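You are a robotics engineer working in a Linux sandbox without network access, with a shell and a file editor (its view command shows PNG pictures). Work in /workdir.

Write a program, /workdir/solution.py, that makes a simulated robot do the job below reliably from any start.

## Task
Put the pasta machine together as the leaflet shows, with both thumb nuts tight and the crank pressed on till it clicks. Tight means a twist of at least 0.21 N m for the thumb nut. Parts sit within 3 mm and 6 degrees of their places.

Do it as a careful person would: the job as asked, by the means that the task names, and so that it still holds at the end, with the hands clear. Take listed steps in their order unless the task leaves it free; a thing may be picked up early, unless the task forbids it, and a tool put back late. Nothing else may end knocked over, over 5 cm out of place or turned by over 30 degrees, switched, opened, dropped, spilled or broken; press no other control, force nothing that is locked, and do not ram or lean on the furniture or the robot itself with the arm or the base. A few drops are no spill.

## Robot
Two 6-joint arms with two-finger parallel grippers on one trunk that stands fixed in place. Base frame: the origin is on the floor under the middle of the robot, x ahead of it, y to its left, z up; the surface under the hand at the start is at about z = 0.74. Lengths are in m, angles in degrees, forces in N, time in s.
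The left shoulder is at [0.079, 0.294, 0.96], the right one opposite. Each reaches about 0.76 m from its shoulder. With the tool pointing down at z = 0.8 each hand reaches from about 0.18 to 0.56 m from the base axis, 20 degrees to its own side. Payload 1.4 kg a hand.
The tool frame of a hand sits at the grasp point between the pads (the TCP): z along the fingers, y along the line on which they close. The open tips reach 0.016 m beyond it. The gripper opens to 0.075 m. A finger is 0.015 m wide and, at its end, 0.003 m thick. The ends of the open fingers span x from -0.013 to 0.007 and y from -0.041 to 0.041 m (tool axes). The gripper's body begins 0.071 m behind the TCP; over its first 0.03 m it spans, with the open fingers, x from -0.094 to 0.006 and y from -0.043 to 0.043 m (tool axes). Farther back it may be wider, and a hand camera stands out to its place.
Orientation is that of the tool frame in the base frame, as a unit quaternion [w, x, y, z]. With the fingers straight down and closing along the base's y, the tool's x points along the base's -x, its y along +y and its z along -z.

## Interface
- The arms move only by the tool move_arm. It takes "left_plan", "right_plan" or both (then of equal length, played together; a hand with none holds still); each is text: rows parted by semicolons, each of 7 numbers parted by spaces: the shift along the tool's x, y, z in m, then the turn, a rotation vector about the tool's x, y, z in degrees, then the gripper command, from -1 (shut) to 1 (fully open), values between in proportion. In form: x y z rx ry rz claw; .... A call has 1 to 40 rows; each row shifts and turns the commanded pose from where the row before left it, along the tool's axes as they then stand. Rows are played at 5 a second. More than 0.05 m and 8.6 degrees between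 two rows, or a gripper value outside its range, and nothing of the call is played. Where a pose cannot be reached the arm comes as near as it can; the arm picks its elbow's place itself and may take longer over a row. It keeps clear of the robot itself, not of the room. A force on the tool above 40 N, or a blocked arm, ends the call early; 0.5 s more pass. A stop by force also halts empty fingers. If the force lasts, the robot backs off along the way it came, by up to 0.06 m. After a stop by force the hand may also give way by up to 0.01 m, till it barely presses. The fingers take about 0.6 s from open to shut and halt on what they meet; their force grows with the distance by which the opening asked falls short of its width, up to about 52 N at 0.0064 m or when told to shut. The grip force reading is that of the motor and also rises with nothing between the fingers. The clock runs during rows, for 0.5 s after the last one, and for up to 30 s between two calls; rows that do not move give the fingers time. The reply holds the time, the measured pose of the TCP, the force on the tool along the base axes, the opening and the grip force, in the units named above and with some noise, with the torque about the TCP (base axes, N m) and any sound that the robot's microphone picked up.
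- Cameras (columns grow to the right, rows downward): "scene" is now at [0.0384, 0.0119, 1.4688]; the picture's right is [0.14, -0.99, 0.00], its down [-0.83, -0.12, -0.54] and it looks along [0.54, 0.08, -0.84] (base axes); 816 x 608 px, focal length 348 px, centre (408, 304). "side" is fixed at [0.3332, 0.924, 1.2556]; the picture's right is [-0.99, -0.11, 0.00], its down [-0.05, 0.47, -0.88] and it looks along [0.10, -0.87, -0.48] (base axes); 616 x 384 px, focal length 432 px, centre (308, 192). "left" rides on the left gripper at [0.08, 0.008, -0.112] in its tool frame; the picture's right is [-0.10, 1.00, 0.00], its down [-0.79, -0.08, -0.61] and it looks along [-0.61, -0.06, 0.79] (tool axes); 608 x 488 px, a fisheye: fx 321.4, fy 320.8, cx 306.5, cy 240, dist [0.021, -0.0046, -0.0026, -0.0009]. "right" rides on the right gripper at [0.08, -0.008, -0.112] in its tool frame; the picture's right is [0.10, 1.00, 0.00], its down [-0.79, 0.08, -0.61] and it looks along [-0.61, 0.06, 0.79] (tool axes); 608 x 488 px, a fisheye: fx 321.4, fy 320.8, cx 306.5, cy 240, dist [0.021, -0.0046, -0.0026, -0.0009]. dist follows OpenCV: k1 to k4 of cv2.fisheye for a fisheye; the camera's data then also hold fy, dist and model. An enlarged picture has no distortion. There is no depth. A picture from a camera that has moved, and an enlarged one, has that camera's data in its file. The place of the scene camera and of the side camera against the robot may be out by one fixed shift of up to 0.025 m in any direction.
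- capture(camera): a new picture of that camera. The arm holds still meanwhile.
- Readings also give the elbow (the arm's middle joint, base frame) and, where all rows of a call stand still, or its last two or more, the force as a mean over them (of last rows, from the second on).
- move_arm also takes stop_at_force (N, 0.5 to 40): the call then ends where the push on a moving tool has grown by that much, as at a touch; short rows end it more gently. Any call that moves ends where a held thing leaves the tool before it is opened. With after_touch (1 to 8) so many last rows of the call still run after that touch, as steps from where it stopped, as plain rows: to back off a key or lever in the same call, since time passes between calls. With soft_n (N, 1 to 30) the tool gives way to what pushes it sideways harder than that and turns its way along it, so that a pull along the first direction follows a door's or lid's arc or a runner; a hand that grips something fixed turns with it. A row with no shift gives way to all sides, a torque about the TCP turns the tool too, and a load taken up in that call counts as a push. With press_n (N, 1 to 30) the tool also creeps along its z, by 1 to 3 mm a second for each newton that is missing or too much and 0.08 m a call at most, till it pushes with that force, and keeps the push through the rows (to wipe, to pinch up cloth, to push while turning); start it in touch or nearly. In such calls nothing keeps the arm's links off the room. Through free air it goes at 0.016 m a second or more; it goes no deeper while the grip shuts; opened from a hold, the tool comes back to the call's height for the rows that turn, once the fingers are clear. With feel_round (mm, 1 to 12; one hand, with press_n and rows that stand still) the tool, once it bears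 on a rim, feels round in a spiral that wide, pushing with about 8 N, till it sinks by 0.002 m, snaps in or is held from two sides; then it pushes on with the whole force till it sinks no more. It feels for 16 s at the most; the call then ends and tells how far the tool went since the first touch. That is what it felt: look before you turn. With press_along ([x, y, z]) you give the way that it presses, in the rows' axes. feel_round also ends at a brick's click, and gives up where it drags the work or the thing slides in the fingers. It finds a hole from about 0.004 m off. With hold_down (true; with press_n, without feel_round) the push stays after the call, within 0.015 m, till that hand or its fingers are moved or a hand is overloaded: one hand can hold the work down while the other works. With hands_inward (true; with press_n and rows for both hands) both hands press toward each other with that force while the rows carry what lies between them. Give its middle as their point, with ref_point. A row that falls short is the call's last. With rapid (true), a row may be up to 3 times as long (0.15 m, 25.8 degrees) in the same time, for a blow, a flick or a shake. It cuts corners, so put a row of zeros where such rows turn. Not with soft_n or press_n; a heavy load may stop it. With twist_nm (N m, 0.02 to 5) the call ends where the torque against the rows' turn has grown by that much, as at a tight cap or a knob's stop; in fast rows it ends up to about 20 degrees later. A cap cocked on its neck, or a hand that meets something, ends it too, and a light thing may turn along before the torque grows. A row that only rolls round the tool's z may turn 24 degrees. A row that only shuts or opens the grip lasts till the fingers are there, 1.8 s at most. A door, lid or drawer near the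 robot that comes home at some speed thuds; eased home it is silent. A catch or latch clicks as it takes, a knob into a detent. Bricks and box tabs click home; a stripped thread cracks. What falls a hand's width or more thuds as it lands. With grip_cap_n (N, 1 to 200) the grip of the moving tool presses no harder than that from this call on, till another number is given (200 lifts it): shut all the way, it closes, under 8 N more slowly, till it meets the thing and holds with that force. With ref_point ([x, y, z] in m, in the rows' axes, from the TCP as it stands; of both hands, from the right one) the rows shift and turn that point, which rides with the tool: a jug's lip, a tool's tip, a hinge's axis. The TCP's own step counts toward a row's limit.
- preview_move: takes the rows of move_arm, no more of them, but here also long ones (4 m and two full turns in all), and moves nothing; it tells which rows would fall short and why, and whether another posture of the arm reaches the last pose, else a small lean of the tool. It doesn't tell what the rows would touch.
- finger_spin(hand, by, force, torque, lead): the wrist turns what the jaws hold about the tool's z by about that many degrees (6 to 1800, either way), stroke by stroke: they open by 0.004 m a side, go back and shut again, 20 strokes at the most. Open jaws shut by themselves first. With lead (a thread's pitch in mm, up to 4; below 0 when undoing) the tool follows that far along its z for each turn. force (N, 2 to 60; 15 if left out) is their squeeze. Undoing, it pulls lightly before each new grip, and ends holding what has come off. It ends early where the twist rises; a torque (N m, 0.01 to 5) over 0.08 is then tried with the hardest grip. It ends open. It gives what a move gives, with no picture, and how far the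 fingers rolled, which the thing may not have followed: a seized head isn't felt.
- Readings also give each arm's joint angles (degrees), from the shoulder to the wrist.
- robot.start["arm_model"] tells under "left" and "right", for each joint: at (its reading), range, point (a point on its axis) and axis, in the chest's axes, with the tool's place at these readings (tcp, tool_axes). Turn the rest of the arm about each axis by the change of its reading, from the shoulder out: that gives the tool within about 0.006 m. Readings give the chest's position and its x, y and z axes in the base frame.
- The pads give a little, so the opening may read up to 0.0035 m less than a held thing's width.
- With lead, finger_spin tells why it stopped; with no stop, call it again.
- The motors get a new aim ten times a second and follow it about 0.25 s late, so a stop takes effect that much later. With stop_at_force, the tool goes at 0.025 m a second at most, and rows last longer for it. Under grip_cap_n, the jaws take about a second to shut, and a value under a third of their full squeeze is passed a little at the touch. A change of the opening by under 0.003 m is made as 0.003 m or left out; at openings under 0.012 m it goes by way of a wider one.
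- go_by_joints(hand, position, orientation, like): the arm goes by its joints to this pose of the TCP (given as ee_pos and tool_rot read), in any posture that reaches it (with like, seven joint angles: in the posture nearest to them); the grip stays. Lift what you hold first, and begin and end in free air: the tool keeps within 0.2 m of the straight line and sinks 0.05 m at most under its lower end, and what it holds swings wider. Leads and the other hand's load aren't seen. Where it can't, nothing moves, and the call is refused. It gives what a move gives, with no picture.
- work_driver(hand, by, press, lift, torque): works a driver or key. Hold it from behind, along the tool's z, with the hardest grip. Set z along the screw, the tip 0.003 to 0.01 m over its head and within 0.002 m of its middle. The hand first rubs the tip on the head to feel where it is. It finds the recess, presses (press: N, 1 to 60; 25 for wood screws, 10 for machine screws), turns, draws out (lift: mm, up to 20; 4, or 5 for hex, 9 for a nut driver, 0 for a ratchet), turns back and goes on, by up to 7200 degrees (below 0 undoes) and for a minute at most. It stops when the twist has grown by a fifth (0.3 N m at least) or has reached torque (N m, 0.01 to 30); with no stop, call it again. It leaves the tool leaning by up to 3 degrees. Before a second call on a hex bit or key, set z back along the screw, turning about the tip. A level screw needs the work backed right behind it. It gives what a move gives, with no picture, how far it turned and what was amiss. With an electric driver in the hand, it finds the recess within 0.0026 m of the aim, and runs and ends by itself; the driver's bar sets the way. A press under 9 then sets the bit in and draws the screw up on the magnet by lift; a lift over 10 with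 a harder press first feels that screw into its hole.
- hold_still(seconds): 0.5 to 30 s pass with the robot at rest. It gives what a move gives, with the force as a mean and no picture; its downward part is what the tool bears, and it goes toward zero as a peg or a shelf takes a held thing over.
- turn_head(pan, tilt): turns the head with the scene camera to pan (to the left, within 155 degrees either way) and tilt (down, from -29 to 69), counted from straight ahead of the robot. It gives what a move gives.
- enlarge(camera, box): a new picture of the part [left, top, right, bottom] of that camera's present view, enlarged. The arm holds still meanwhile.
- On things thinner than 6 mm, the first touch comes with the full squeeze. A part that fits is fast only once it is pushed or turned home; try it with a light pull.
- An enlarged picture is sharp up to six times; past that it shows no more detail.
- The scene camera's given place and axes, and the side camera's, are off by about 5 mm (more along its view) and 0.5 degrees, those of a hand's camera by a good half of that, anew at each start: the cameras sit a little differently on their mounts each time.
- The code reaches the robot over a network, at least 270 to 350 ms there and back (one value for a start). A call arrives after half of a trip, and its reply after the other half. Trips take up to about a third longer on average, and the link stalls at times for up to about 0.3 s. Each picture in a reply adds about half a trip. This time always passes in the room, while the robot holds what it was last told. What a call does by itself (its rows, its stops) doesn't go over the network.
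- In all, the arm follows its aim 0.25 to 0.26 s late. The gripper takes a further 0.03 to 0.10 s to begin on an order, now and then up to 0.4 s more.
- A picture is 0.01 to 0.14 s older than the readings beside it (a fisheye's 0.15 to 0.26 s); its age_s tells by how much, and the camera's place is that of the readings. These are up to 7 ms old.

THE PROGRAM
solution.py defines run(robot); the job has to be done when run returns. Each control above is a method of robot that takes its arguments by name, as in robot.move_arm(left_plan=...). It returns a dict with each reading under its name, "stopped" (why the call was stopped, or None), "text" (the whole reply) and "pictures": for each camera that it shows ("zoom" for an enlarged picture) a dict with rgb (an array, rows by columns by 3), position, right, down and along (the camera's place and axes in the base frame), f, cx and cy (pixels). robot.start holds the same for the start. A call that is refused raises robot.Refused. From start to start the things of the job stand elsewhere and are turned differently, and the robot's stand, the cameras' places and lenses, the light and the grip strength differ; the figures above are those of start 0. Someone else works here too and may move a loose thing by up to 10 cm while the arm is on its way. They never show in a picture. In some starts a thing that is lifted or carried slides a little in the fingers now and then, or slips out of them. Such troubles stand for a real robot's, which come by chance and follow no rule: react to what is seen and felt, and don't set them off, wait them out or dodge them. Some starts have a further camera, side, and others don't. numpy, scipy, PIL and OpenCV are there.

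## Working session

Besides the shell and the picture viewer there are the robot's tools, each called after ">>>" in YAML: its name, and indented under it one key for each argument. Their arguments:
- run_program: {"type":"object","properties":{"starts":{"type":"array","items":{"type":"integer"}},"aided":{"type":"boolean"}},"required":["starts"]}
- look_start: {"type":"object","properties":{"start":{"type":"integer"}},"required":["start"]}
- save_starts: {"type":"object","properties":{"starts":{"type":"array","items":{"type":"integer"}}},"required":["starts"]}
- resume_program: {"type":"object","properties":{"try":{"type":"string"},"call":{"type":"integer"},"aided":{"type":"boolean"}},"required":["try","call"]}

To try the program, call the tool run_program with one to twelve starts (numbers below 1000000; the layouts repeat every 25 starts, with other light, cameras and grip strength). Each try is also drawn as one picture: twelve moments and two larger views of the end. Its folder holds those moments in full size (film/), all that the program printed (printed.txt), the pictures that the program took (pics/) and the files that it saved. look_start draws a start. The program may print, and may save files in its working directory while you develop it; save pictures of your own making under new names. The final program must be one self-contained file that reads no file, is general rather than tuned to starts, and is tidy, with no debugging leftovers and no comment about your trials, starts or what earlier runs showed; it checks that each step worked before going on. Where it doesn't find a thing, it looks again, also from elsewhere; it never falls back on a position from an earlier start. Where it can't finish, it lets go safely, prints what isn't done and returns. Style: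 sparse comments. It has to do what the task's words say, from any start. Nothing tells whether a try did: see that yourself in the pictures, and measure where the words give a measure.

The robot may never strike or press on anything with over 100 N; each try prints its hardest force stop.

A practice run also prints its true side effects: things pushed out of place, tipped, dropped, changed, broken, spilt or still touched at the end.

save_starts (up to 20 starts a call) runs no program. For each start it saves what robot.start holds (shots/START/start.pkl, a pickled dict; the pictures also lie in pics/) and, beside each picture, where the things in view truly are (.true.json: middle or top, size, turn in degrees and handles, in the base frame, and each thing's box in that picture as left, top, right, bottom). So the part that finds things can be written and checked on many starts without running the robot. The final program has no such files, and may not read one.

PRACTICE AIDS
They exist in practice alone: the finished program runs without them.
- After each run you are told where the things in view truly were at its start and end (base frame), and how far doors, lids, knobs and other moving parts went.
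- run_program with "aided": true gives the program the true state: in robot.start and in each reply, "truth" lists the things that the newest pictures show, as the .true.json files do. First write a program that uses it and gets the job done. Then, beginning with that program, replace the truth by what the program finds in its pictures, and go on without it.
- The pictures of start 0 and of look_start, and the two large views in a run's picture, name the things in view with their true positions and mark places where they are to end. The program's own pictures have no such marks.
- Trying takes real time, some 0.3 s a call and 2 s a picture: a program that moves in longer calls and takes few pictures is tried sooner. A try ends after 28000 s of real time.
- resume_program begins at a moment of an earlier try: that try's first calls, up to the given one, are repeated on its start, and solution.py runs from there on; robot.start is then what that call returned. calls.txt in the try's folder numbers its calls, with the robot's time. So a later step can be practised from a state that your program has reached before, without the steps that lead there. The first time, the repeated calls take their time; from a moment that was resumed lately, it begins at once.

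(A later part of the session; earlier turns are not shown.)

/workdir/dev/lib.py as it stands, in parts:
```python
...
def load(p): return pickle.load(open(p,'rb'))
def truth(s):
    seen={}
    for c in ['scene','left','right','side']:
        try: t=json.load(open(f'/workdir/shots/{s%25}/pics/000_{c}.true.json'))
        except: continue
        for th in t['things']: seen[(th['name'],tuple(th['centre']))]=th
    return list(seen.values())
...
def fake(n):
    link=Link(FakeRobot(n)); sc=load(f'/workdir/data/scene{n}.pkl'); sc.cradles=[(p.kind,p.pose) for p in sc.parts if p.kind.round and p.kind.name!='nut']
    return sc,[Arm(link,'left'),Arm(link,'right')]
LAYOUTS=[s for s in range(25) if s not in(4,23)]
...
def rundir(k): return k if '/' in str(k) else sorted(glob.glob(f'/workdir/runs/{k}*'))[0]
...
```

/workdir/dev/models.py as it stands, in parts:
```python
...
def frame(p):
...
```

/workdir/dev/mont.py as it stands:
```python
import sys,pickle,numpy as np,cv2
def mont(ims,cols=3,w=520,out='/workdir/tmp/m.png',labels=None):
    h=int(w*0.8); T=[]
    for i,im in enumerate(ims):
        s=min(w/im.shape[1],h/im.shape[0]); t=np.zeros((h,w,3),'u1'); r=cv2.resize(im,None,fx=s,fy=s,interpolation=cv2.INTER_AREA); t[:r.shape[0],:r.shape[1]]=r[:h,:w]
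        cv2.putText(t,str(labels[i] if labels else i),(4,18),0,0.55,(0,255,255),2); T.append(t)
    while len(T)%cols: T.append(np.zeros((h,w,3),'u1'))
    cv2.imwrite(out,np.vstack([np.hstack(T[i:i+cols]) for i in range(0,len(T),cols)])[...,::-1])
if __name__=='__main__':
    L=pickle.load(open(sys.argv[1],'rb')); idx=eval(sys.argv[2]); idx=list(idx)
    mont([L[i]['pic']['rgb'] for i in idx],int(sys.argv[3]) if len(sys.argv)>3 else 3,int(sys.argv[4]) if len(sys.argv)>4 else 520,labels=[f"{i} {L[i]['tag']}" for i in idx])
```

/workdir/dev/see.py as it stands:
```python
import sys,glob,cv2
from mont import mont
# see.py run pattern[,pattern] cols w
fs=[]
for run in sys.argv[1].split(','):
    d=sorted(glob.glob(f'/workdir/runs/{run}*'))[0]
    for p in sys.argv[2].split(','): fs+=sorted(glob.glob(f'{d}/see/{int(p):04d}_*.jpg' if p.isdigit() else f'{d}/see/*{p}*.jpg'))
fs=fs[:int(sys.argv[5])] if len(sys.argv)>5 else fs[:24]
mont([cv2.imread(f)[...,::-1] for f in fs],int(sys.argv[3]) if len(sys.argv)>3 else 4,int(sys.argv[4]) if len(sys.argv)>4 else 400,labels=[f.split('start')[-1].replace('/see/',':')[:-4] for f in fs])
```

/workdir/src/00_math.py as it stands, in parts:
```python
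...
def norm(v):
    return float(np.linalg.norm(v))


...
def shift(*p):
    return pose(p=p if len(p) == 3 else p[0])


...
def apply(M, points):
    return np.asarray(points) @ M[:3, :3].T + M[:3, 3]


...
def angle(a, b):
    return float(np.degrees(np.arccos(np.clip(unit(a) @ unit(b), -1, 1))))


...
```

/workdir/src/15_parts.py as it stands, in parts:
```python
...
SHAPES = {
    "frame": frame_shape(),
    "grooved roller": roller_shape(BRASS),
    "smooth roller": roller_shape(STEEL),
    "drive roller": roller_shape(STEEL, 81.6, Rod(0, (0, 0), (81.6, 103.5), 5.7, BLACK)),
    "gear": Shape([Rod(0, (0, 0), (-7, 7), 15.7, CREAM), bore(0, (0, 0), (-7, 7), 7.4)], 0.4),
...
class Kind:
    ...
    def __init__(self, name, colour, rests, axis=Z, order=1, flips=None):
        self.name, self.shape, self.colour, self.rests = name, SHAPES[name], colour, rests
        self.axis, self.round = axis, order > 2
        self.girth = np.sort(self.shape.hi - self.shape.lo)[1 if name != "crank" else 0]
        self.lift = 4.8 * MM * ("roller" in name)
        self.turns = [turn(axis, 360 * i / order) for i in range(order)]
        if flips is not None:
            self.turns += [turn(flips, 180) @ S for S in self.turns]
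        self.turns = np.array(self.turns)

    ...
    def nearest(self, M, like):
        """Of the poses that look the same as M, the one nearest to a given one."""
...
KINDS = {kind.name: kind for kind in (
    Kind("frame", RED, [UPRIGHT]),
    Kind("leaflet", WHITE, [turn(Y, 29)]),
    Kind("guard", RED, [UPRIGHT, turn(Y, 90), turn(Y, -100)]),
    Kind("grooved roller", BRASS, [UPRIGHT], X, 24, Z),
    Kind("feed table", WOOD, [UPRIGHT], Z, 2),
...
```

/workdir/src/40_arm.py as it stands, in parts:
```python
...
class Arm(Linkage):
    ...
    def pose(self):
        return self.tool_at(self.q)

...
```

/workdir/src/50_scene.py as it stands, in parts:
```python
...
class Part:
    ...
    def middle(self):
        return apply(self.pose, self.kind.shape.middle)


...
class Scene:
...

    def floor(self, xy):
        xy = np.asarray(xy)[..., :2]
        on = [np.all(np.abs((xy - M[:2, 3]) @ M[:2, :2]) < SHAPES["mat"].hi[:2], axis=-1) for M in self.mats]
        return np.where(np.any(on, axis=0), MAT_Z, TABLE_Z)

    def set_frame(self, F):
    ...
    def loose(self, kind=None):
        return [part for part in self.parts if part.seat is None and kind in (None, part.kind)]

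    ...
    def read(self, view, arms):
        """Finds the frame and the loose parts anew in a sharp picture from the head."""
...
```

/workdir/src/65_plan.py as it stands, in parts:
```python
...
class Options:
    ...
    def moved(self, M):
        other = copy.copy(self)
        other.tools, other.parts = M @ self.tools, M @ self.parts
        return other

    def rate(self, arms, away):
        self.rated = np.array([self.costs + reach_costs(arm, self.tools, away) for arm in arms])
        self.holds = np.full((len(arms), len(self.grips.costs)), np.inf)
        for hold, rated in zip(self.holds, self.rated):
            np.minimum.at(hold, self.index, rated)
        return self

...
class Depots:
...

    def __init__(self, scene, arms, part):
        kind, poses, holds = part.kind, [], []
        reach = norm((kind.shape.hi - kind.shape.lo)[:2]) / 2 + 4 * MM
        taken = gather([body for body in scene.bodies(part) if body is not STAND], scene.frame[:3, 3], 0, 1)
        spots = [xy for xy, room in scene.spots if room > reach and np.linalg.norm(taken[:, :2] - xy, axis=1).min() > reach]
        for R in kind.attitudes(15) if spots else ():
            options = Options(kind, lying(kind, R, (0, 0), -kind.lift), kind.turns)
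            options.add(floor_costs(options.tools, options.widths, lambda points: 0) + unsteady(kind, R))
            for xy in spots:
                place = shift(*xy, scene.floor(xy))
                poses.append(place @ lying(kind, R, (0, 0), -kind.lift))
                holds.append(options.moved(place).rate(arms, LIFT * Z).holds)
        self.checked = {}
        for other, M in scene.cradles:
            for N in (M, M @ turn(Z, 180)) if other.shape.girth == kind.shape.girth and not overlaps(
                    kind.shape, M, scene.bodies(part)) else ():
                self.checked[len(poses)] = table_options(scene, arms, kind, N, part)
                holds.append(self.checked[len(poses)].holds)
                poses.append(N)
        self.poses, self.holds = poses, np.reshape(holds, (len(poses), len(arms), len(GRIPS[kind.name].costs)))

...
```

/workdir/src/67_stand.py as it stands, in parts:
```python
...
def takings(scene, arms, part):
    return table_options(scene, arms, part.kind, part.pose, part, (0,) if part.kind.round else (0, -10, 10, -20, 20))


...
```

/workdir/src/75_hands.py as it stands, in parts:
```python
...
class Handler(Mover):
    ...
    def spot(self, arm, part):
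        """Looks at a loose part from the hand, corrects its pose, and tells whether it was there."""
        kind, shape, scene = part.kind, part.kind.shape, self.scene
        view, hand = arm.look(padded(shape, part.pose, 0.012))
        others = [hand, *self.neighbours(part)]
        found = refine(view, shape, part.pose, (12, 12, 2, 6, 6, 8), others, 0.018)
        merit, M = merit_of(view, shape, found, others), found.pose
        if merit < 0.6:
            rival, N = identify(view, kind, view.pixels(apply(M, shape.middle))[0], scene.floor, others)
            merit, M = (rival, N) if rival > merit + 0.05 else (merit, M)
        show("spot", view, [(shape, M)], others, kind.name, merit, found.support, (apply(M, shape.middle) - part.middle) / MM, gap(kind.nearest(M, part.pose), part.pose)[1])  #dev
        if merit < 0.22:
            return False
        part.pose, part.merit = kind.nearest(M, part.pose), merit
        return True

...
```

>>> resume_program:
  try: "020_start0"
  call: 194

```text
start 0: the program ran to its end; ended at 682 s after 204 calls; force stops 0; side effects: none; picture: runs/021_start0/film.png
truly, at the start (base frame, m): pasta machine frame middle [0.523, 0.063, 0.823], turned -84.0 degrees; drive roller middle [0.452, 0.382, 0.769], turned 1.0 degrees; smooth roller middle [0.514, 0.39, 0.769], turned 1.0 degrees; grooved roller middle [0.576, 0.391, 0.769], turned 1.0 degrees; grooved roller middle [0.638, 0.392, 0.769], turned 1.0 degrees; gear middle [0.372, 0.493, 0.764], turned 1.0 degrees; gear middle [0.373, 0.441, 0.764], turned 1.0 degrees; gear middle [0.374, 0.389, 0.764], turned 1.0 degrees; gear middle [0.375, 0.337, 0.764], turned 1.0 degrees; bearing block middle [0.562, -0.267, 0.763], turned -104.0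 degrees; bearing block middle [0.412, -0.158, 0.763], turned 140.0 degrees; bearing block middle [0.34, -0.199, 0.763], turned 123.0 degrees; bearing block middle [0.35, -0.097, 0.754], turned 16.0 degrees; keeper bar middle [0.611, -0.121, 0.756], turned -117.0 degrees; keeper bar middle [0.674, -0.321, 0.756], turned 156.0 degrees; feed table middle [0.482, -0.18, 0.763], turned -90.0 degrees
truly, at the end (base frame, m): pasta machine frame middle [0.429, 0.077, 0.823], turned -106.0 degrees; drive roller middle [0.44, 0.051, 0.82], turned -16.0 degrees; smooth roller middle [0.441, 0.057, 0.851], turned 164.0 degrees; grooved roller middle [0.372, 0.077, 0.82], turned -16.0 degrees; grooved roller middle [0.372, 0.077, 0.851], turned -16.0 degrees; gear middle [0.463, 0.134, 0.85], turned -16.0 degrees; gear middle [0.394, 0.154, 0.85], turned -16.0 degrees; gear middle [0.463, 0.134, 0.82], turned -16.0 degrees; gear middle [0.394, 0.153, 0.82], turned -16.0 degrees; bearing block middle [0.46, 0.122, 0.872], turned -106.0 degrees; bearing block middle [0.354, 0.014, 0.872], turned 74.0 degrees; bearing block middle [0.424, -0.005, 0.872], turned 74.0 degrees; bearing block middle [0.391, 0.141, 0.872], turned -106.0 degrees; keeper bar middle [0.611, -0.121, 0.756], turned -117.0 degrees; keeper bar middle [0.674, -0.321, 0.756], turned 156.0 degrees; feed table middle [0.482, -0.18, 0.763], turned -90.0 degrees
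t):
  File "/workdir/dev/harness.py", line 48, in run
    try: g['main'](job)
         ~~~~~~~~~^^^^^
  File "<string>", line 1, in main
  File "/workdir/src/90_job.py", line 54, in fit_steps
    self.advance([seat for seat in step if seat.part is None])
    ~~~~~~~~~~~~^^^^^^^^^^^^^^^^^^^^^^^^^^^^^^^^^^^^^^^^^^^^^^
  File "/workdir/src/90_job.py", line 36, in advance
    self.take(arm, part, leg.hold[1], start.tools[start.best(leg.hold)])
    ~~~~~~~~~^^^^^^^^^^^^^^^^^^^^^^^^^^^^^^^^^^^^^^^^^^^^^^^^^^^^^^^^^^^
  File "/workdir/src/75_hands.py", line 48, in take
    raise Trouble(f"the {part.kind.name} lies otherwise than planned for")
lib.Trouble: the keeper lies otherwise than planned for
```

```bash
cd /workdir; cat runs/021*/log.txt | grep -v "MARK hover\|MARK taken\|lifted\|at grip" | cut -c1-150
```

```text
194 plan upper back roller [0.51 0.39 0.77] 0.48 (0 53) False
197 SEE spot smooth roller 0.32 0.28 [-2.82 2.12 -2.28] 1.55
202 gripped 30.40 30.40 [0.05 0.37 0.97]
205 SEE held smooth roller 0.31 [1.41 -0.52 -1.05] [-0.03 0.34 -0.10]
205 SEE aim 0.59 [3.16 1.95 1.44] [-0.13 0.21 -0.06]
209 hover 43.85 [-0.72 0.81 0.00] [0.03 -0.01 -0.30 0.32 0.17 -0.25]
210 SEE held smooth roller 0.32 [0.67 -0.06 -2.24] [0.13 1.82 0.45]
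210 SEE aim 0.58 [-1.10 -0.08 0.29] [-0.03 0.09 -0.04]
211 peck 0 39.00 31.00 -> 28.32 [-0.00 0.00 0.00] [-0.48 -0.94 0.00] [-0.29 -0.09 0.39]
212 peck 0 28.32 10.32 -> 12.67 [-0.00 0.00 0.00] [-0.13 -0.48 0.00] [-0.06 -0.25 -0.04]
213 peck 0 12.67 -5.00 -> 0.43 [-0.00 0.00 0.00] [-0.38 -0.39 0.00] [-0.22 -0.19 0.01]
217 SEE seated upper back roller 0.44 [0.01 0.15 -0.37] [-0.00 0.14 0.11]
217 MARK upper back roller t=383 real=221 cpu=3
217 plan upper front roller [0.64 0.40 0.77] 2.47 (0 56) False
219 SEE spot grooved roller 0.42 0.42 [-4.22 -2.13 0.68] 0.84
226 gripped 30.40 30.40 [-1.33 -0.44 3.48]
232 SEE held grooved roller 0.37 [2.25 -0.35 -1.28] [0.00 0.64 -0.39]
232 SEE aim 0.69 [1.46 1.52 1.53] [-0.18 0.04 0.37]
237 hover 43.07 [-0.10 -0.72 0.00] [-0.02 -0.17 -0.18 -0.01 0.52 0.01]
238 SEE held grooved roller 0.33 [0.04 0.02 0.06] [-0.00 0.01 -0.01]
238 SEE aim 0.68 [-1.09 -1.45 0.08] [-0.01 0.14 -0.38]
239 peck 0 39.00 31.00 -> 35.76 [-0.00 0.00 0.00] [1.16 0.41 0.00] [0.23 -0.01 -0.06]
240 peck 1 35.76 28.76 -> 29.72 [0.41 0.37 0.00] [-0.59 1.01 0.00] [0.28 0.02 0.46]
241 peck 1 29.72 11.72 -> 12.82 [0.41 0.37 0.00] [-1.09 -0.27 0.00] [-0.12 0.10 0.77]
242 peck 1 12.82 -5.00 -> 0.81 [0.41 0.37 0.00] [-1.17 0.17 0.00] [-0.11 0.22 0.45]
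246 SEE seated upper front roller 0.36 [-0.80 -0.30 -0.22] [-0.00 -0.22 -0.12]
246 MARK upper front roller t=425 real=262 cpu=5
246 plan upper front gear [0.37 0.44 0.76] 0.90 (0 12) False
248 SEE spot gear 0.42 0.56 [-2.72 -0.34 -0.72] 1.71
252 gripped 29.10 31.00 [0.15 -0.61 -0.66]
257 SEE held gear 0.46 [-0.01 -0.30 0.30] [0.00 0.00 -0.13]
257 SEE aim 0.63 [-0.84 0.17 1.32] [-0.28 0.44 -0.04]
260 hover 24.81 [0.00 -0.04 0.89] [0.13 -0.21 0.02 0.07 0.09 -0.04]
261 SEE held gear 0.40 [-0.24 -0.04 0.48] [0.00 0.05 -0.15]
261 SEE aim 0.52 [-0.69 -0.04 0.35] [0.03 -0.01 0.26]
262 peck 0 19.00 11.00 -> 12.06 [0.00 0.00 -0.00] [0.00 -0.07 -1.38] [0.09 0.36 -0.06]
263 peck 0 12.06 -5.00 -> -0.26 [0.00 0.00 -0.00] [0.00 -0.33 -1.22] [0.01 0.75 0.26]
267 SEE seated upper front gear 0.44 [0.23 -0.49 -0.75] [-0.00 -0.12 0.28]
267 MARK upper front gear t=457 real=291 cpu=6
267 plan upper back gear [0.37 0.50 0.76] 0.90 (0 12) False
269 SEE spot gear 0.41 0.56 [-3.18 -0.49 -0.77] 2.43
273 gripped 29.10 31.00 [0.01 0.52 0.63]
277 SEE held gear 0.44 [-0.63 -0.34 0.62] [0.00 -0.17 -0.27]
277 SEE aim 0.76 [0.28 1.06 -0.02] [-0.01 0.49 -0.54]
280 hover 24.19 [0.00 -1.61 -1.42] [0.14 -0.02 -0.77 0.68 0.11 -0.15]
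281 SEE held gear 0.36 [0.93 0.30 -2.12] [-0.00 -1.01 -0.31]
281 SEE aim 0.68 [0.06 -0.55 1.75] [-0.11 0.28 0.17]
282 peck 0 19.00 11.00 -> 16.88 [0.00 0.00 -0.00] [0.00 1.25 1.59] [-0.05 0.71 0.83]
283 peck 1 16.88 9.88 -> 15.44 [0.00 0.37 0.41] [0.00 0.54 0.10] [-0.34 0.30 0.62]
284 peck 2 15.44 8.44 -> 8.51 [0.00 -0.77 -0.07] [0.00 0.30 0.09] [0.28 0.24 0.23]
285 peck 2 8.51 -5.00 -> -0.42 [0.00 -0.77 -0.07] [0.00 0.69 -0.14] [0.33 0.44 0.77]
289 SEE seated upper back gear 0.49 [0.41 -0.16 -0.38] [0.00 0.25 0.05]
289 MARK upper back gear t=490 real=324 cpu=7
289 plan front gear side block [0.35 -0.10 0.75] 1.76 (0 1) False
291 SEE spot block 0.66 0.68 [1.93 -0.60 2.82] 1.97
296 gripped 21.30 22.00 [0.36 -0.42 1.16]
299 SEE held block 0.84 [-1.26 0.02 -3.06] [-0.16 -2.83 0.27]
299 SEE aim 0.61 [2.80 -1.60 1.58] [-0.17 0.32 -0.18]
303 hover 22.01 [0.84 0.00 0.00] [0.12 0.10 -0.42 0.23 0.10 -0.03]
304 SEE held block 0.79 [0.18 -0.01 -0.20] [-0.01 0.02 -0.06]
304 SEE aim 0.58 [0.54 1.47 -0.37] [-0.08 0.02 0.18]
305 peck 0 17.50 9.50 -> 9.41 [-0.00 0.00 0.00] [-1.18 -0.03 0.00] [-0.15 0.23 0.16]
306 peck 0 9.41 -5.00 -> 8.24 [-0.00 0.00 0.00] [-0.60 0.02 0.00] [0.00 0.02 0.14]
307 peck 1 8.24 1.24 -> 1.74 [0.41 0.37 0.00] [1.16 -0.21 0.00] [-0.12 -0.36 0.28]
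311 SEE seated front gear side block 0.79 [0.62 0.03 1.03] [0.15 0.19 0.02]
311 MARK front gear side block t=534 real=362 cpu=9
311 plan front crank side block [0.41 -0.16 0.76] 1.92 (1 141) False
315 SEE spot block 0.53 0.53 [-2.40 -0.71 -1.43] 1.73
319 gripped 18.70 19.00 [1.12 -0.76 0.46]
323 SEE held block 0.65 [-1.80 1.22 1.23] [-0.07 0.26 -0.19]
323 SEE aim 0.53 [1.47 3.10 2.20] [0.31 0.22 0.51]
326 hover 24.31 [-1.90 -0.26 0.00] [-0.08 -0.14 0.27 -0.45 -0.37 0.17]
327 SEE held block 0.63 [-0.23 0.01 0.34] [0.48 -0.11 -0.01]
327 SEE aim 0.51 [-1.16 0.11 -2.12] [-0.15 -0.30 0.08]
328 peck 0 17.50 9.50 -> 8.39 [-0.00 0.00 0.00] [0.54 0.91 0.00] [0.50 0.09 -0.17]
329 peck 0 8.39 -5.00 -> 1.05 [-0.00 0.00 0.00] [0.16 0.63 0.00] [0.58 0.24 -0.21]
333 SEE seated front crank side block 0.61 [0.16 -1.27 0.67] [-2.93 1.00 1.01]
333 MARK front crank side block t=570 real=394 cpu=10
333 plan back crank side block [0.34 -0.20 0.76] 2.42 (1 141) False
335 SEE spot block 0.61 0.61 [-0.33 1.56 -0.91] 2.59
338 gripped 18.70 19.00 [0.13 1.06 0.66]
341 SEE held block 0.61 [1.18 1.16 0.26] [0.48 -0.72 -0.02]
341 SEE aim 0.50 [-0.37 -2.13 -1.12] [-0.08 -0.05 -0.07]
346 hover 21.87 [0.24 -0.10 0.00] [-0.08 0.06 -0.78 0.31 0.08 0.07]
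347 SEE held block 0.60 [-0.38 -0.02 0.65] [-0.15 0.06 -0.13]
347 SEE aim 0.52 [0.82 -0.07 -0.10] [0.02 0.63 0.13]
348 peck 0 17.50 9.50 -> 13.22 [-0.00 0.00 0.00] [0.66 -0.57 0.00] [-0.26 -0.18 -0.22]
349 peck 1 13.22 6.22 -> 6.88 [0.41 0.37 0.00] [1.54 -0.09 0.00] [-0.32 -0.13 0.33]
350 peck 1 6.88 -5.00 -> 6.04 [0.41 0.37 0.00] [1.61 0.00 0.00] [-0.26 -0.06 0.53]
351 peck 2 6.04 -0.96 -> 2.44 [-0.07 -0.77 0.00] [-0.61 0.13 0.00] [-0.21 -0.06 0.09]
352 peck 2 2.44 -5.00 -> 1.43 [-0.07 -0.77 0.00] [-1.21 -0.43 0.00] [0.11 -0.09 0.17]
356 SEE seated back crank side block 0.63 [-0.26 -1.28 1.54] [-0.44 0.54 0.41]
356 MARK back crank side block t=604 real=429 cpu=12
356 plan back gear side block [0.56 -0.27 0.76] 15.86 (1 0) True
359 SEE spot block 0.60 0.60 [-2.32 -2.48 -0.74] 2.56
362 gripped 21.30 22.00 [0.31 0.46 1.64]
366 SEE held block 0.75 [-1.21 0.99 0.76] [1.48 -1.05 0.49]
370 laid [-0.20 1.84 0.69] [-0.78 1.70 -0.65]
372 MARK back gear side block t=630 real=452 cpu=14
372 plan back gear side block [0.36 -0.16 0.76] 2.75 (0 138) False
376 SEE spot block 0.65 0.65 [1.41 1.29 4.20] 1.07
379 gripped 18.90 19.00 [-1.73 1.52 0.34]
383 SEE held block 0.74 [-1.97 -0.27 0.41] [0.31 -1.65 -0.56]
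383 SEE aim 0.54 [1.69 -1.09 0.88] [-0.27 -0.18 -0.35]
388 hover 21.72 [-0.84 0.05 0.00] [0.03 -0.05 -0.49 0.23 0.08 0.32]
389 SEE held block 0.60 [0.31 0.01 -0.54] [-0.06 0.52 0.33]
389 SEE aim 0.53 [1.13 0.22 0.29] [0.29 0.83 -0.03]
390 peck 0 17.50 9.50 -> 12.43 [-0.00 0.00 0.00] [-0.30 -1.41 0.00] [-0.32 0.08 -0.07]
391 peck 0 12.43 -5.00 -> 0.30 [-0.00 0.00 0.00] [-0.11 -1.41 0.00] [-0.21 -0.08 -0.12]
395 SEE seated back gear side block 0.78 [-0.34 -1.83 1.35] [-1.48 -0.14 -0.75]
395 MARK back gear side block t=670 real=489 cpu=15
395 plan crank side keeper [0.61 -0.12 0.76] 3.79 (1 45) False
398 SEE spot keeper 0.48 0.49 [0.32 -0.59 -4.04] 1.34
398 Traceback (most recent call last):
  File "/workdir/dev/harness.py", line 48, in run
    try: g['main'](job)
         ~~~~~~~~~^^^^^
  File "<string>", line 1, in main
  File "/workdir/src/90_job.py", line 54, in fit_steps
    self.advance([seat for seat in step if seat.part is None])
    ~~~~~~~~~~~~^^^^^^^^^^^^^^^^^^^^^^^^^^^^^^^^^^^^^^^^^^^^^^
  File "/workdir/src/90_job.py", line 36, in advance
    self.take(arm, part, leg.hold[1], start.tools[start.best(leg.hold)])
    ~~~~~~~~~^^^^^^^^^^^^^^^^^^^^^^^^^^^^^^^^^^^^^^^^^^^^^^^^^^^^^^^^^^^
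  File "/workdir/src/75_hands.py", line 48, in take
    raise Trouble(f"the {part.kind.name} lies otherwise than planned for")
lib.Trouble: the keeper lies otherwise than planned for

398 MARK end t=682 real=496 cpu=16
398 mem 186
```

```bash
cd /workdir; ls runs | tail -2; rm -f tmp/m.png; python3 dev/see.py 021 304,311,327,333,389,395,398 4 450; head -3 runs/021_start0/calls.txt; tail -2 runs/021_start0/calls.txt
```

```text
020_start0
021_start0
1 3.6 s move_arm
2 6.6 s move_arm
3 7.0 s capture
397 681.6 s move_arm
398 682.0 s enlarge
```

View /workdir/tmp/m.png

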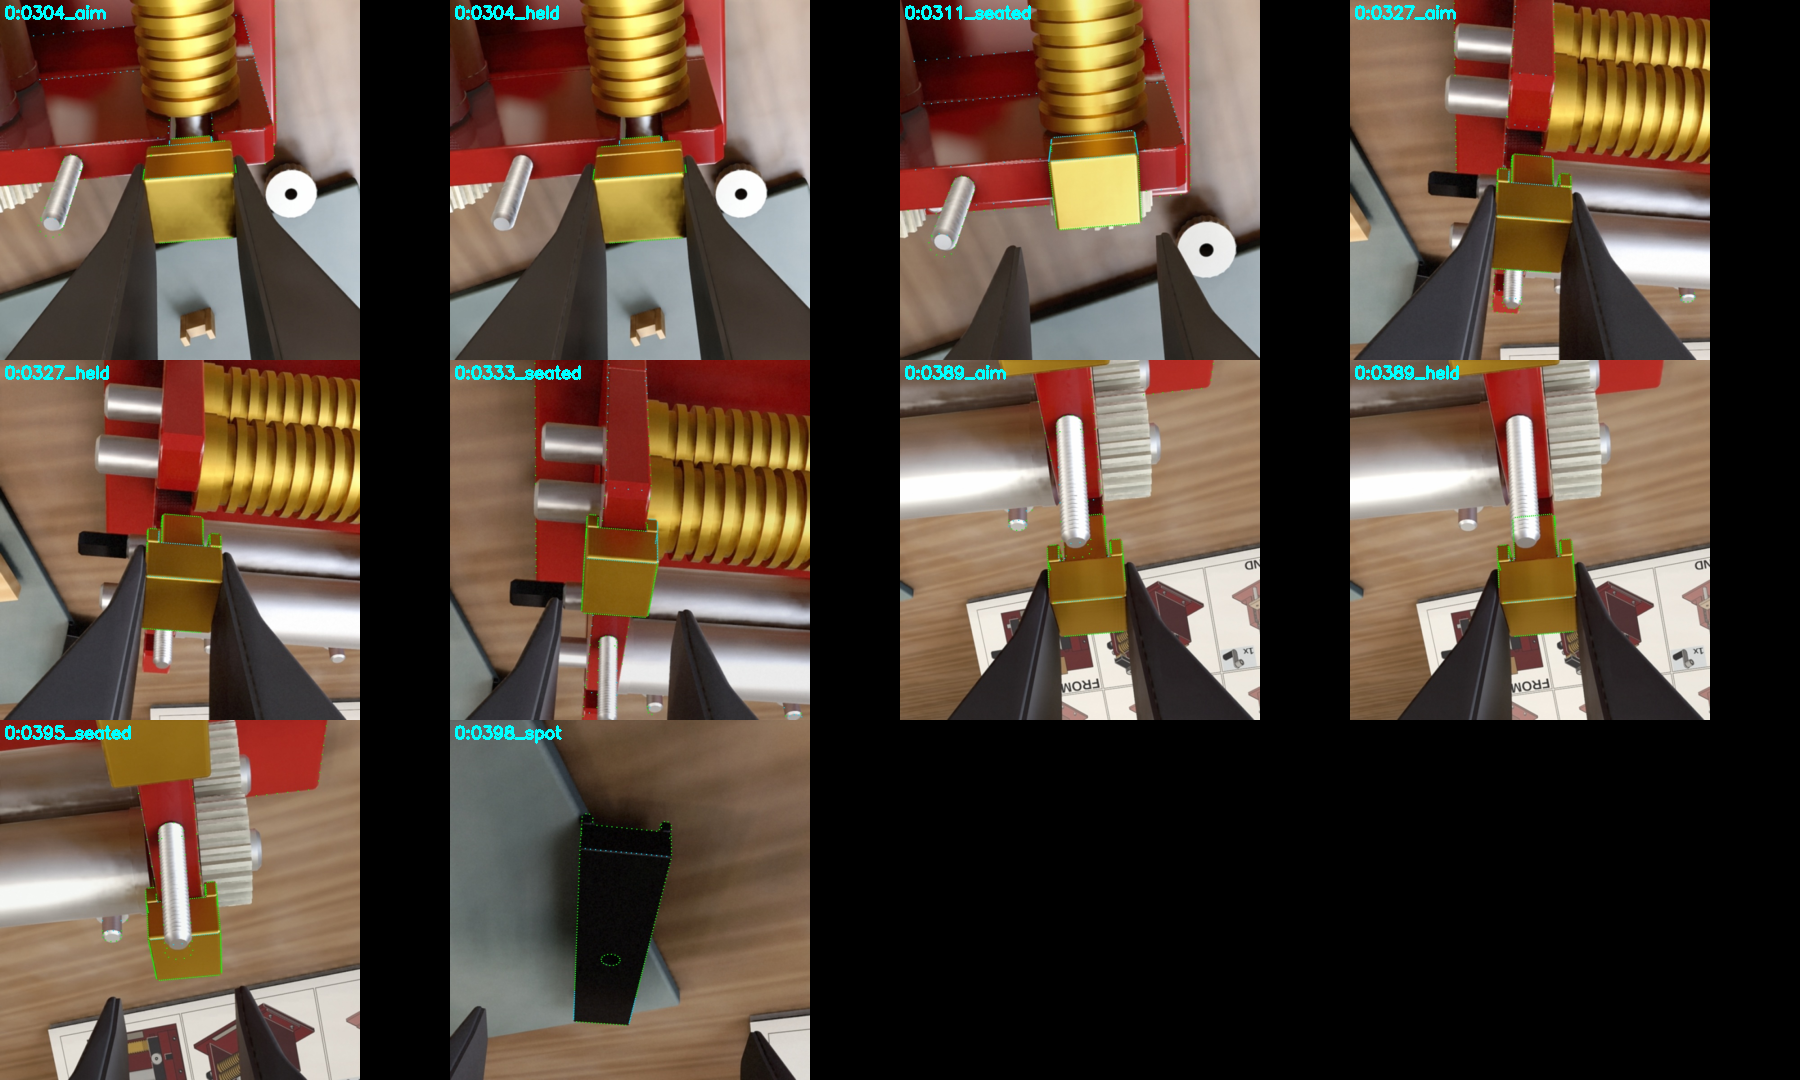

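```bash
cd /workdir/dev; python3 - <<'E'
from lib import *
for s in range(25):
    t=[t for t in truth(s) if 'feed' in t['name']]
    print(s,[(np.round(x['centre'][2],4)) for x in t], end='; ')
print(); print(json.dumps([t for t in truth(0) if 'feed' in t['name']][0]))
for s in LAYOUTS:
    sc,arms=fake(s); p=sc.loose(KINDS['feed table'])[0]; print(s,round(p.middle[2],3),round(angle(p.pose[:3,2],Z)),end='; ')
E
```

```text
0 [np.float64(0.763)]; 1 [np.float64(0.763)]; 2 [np.float64(0.763)]; 3 [np.float64(0.759)]; 4 [np.float64(0.763)]; 5 [np.float64(0.763)]; 6 [np.float64(0.76)]; 7 [np.float64(0.763)]; 8 [np.float64(0.763)]; 9 [np.float64(0.76)]; 10 [np.float64(0.759)]; 11 [np.float64(0.762)]; 12 [np.float64(0.759)]; 13 [np.float64(0.763)]; 14 [np.float64(0.758)]; 15 [np.float64(0.759)]; 16 [np.float64(0.763)]; 17 [np.float64(0.755)]; 18 [np.float64(0.761)]; 19 [np.float64(0.762)]; 20 [np.float64(0.76)]; 21 [np.float64(0.754)]; 22 [np.float64(0.763)]; 23 [np.float64(0.762)]; 24 [np.float64(0.755)]; 
{"name": "feed table", "centre": [0.482, -0.18, 0.763], "size": [0.112, 0.048, 0.012], "yaw": -90.0, "tilt": 0, "foot_top_z": [0.757, 0.769], "box": [291, 151, 310, 172]}
0 0.758 2; 1 0.759 1; 2 0.759 1; 3 0.756 9; 5 0.759 2; 6 0.758 10; 7 0.757 1; 8 0.758 1; 9 0.758 9; 10 0.76 12; 11 0.759 16; 12 0.758 4; 13 0.76 1; 14 0.755 2; 15 0.758 3; 16 0.76 1; 17 0.753 10; 18 0.759 13; 19 0.76 8; 20 0.759 6; 21 0.752 9; 22 0.76 2; 24 0.756 0; 
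```

```bash
cd /workdir; python3 - <<'E'
p='src/15_parts.py'; s=open(p).read()
s=s.replace('''        self.lift = 4.8 * MM * ("roller" in name)''','''        self.lift = 4.8 * MM * ("roller" in name) + 8 * MM * (name == "feed table")''')
open(p,'w').write(s)

p='src/50_scene.py'; s=open(p).read()
s=s.replace('''    def floor(self, xy):
        xy = np.asarray(xy)[..., :2]
        on = [np.all(np.abs((xy - M[:2, 3]) @ M[:2, :2]) < SHAPES["mat"].hi[:2], axis=-1) for M in self.mats]
        return np.where(np.any(on, axis=0), MAT_Z, TABLE_Z)
''','''    def floor(self, xy, inset=0.0):
        xy = np.asarray(xy)[..., :2]
        on = [np.all(np.abs((xy - M[:2, 3]) @ M[:2, :2]) < SHAPES["mat"].hi[:2] - inset, axis=-1) for M in self.mats]
        return np.where(np.any(on, axis=0), MAT_Z, TABLE_Z)

    def settled(self, kind, M, eye):
        """A pose moved along the line of sight until the part rests on what lies under it."""
        skin, ray = apply(M, kind.shape.skin()), apply(M, kind.shape.middle) - eye
        height = (skin[:, 2] - self.floor(skin, 4 * MM)).min()
        height -= kind.lift * (height > kind.lift / 2)
        return shift(ray * 0.75 * height / -ray[2]) @ M if -7 * MM < height < 4 * MM else M
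''')
open(p,'w').write(s)

p='src/75_hands.py'; s=open(p).read()
s=s.replace('''        part.pose, part.merit = kind.nearest(M, part.pose), merit
''','''        part.pose, part.merit = scene.settled(kind, kind.nearest(M, part.pose), view.pose[:3, 3]), merit
''')
open(p,'w').write(s)

p='src/65_plan.py'; s=open(p).read()
s=s.replace('''    def __init__(self, scene, arms, part):
        kind, poses, holds = part.kind, [], []''','''    def __init__(self, scene, arms, part, avoid=()):
        kind, poses, holds = part.kind, [], []''')
s=s.replace('''np.linalg.norm(taken[:, :2] - xy, axis=1).min() > reach]
''','''np.linalg.norm(taken[:, :2] - xy, axis=1).min() > reach
                 and all(norm(other.middle[:2] - xy) > reach + 0.12 for other in avoid)]
''')
open(p,'w').write(s)
E
cd dev; python3 - <<'E'
from lib import *
job,_=load(rundir('021')+'/ck/395.pkl'); sc=job.scene
for p in sc.loose(): print(p.kind.name,p.middle,p.merit, takings(sc,job.arms,p).holds.min())
print([(np.round(xy,2).tolist(),round(r,3)) for xy,r in sc.spots][:14])
g=sc.loose(KINDS['guard'])[0]; print(g.pose)
seat=job.steps[7][1]; goal=seat.options.moved(sc.frame@shift(seat.way*seat.entry)).rate(job.arms,.02*Z); print(goal.holds.min(1)); print((goal.holds+takings(sc,job.arms,g).holds).min())
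E
rm -f ../tmp/m.png; cp ../runs/016_start0/see/*survey.jpg ../tmp/s.jpg; python3 -c "
import cv2; im=cv2.imread('/workdir/tmp/s.jpg'); print(im.shape); cv2.imwrite('/workdir/tmp/m.png',cv2.resize(im,None,fx=1300/im.shape[1],fy=1300/im.shape[1],interpolation=cv2.INTER_AREA))"
```

```text
guard [ 0.5844 -0.3583  0.8375] 0.5863014643861075 0.5810703325852565
feed table [ 0.4808 -0.1798  0.7582] 0.8291061912288035 0.5401925423326727
keeper [ 0.6062 -0.1191  0.7574] 0.6153168591063025 2.6750772966164598
keeper [ 0.6715 -0.3201  0.756 ] 0.49019937347910625 inf
crank [ 0.4675 -0.3182  0.7611] 0.42174622587495725 1.0825877624532758
nut [ 0.4178 -0.2388  0.7573] 0.5645074480465904 0.23798110488634316
nut [0.3669 0.2443 0.7489] 0.5381143541626947 0.7058558273885369
[([0.58, -0.2], 0.057), ([0.38, -0.04], 0.042), ([0.63, -0.24], 0.041), ([0.37, 0.02], 0.04), ([0.37, 0.17], 0.038), ([0.37, 0.08], 0.036), ([0.4, -0.33], 0.036), ([0.41, 0.21], 0.034), ([0.64, 0.21], 0.032), ([0.64, -0.07], 0.032), ([0.4, 0.3], 0.031), ([0.48, 0.22], 0.03), ([0.51, -0.28], 0.03), ([0.54, 0.22], 0.028)]
[[ 0.9995  0.0304 -0.0085  0.5837]
 [-0.0304  0.9995  0.0022 -0.3584]
 [ 0.0086 -0.0019  1.      0.7675]
 [ 0.      0.      0.      1.    ]]
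[0.0355    inf]
inf
(801, 1896, 3)
```

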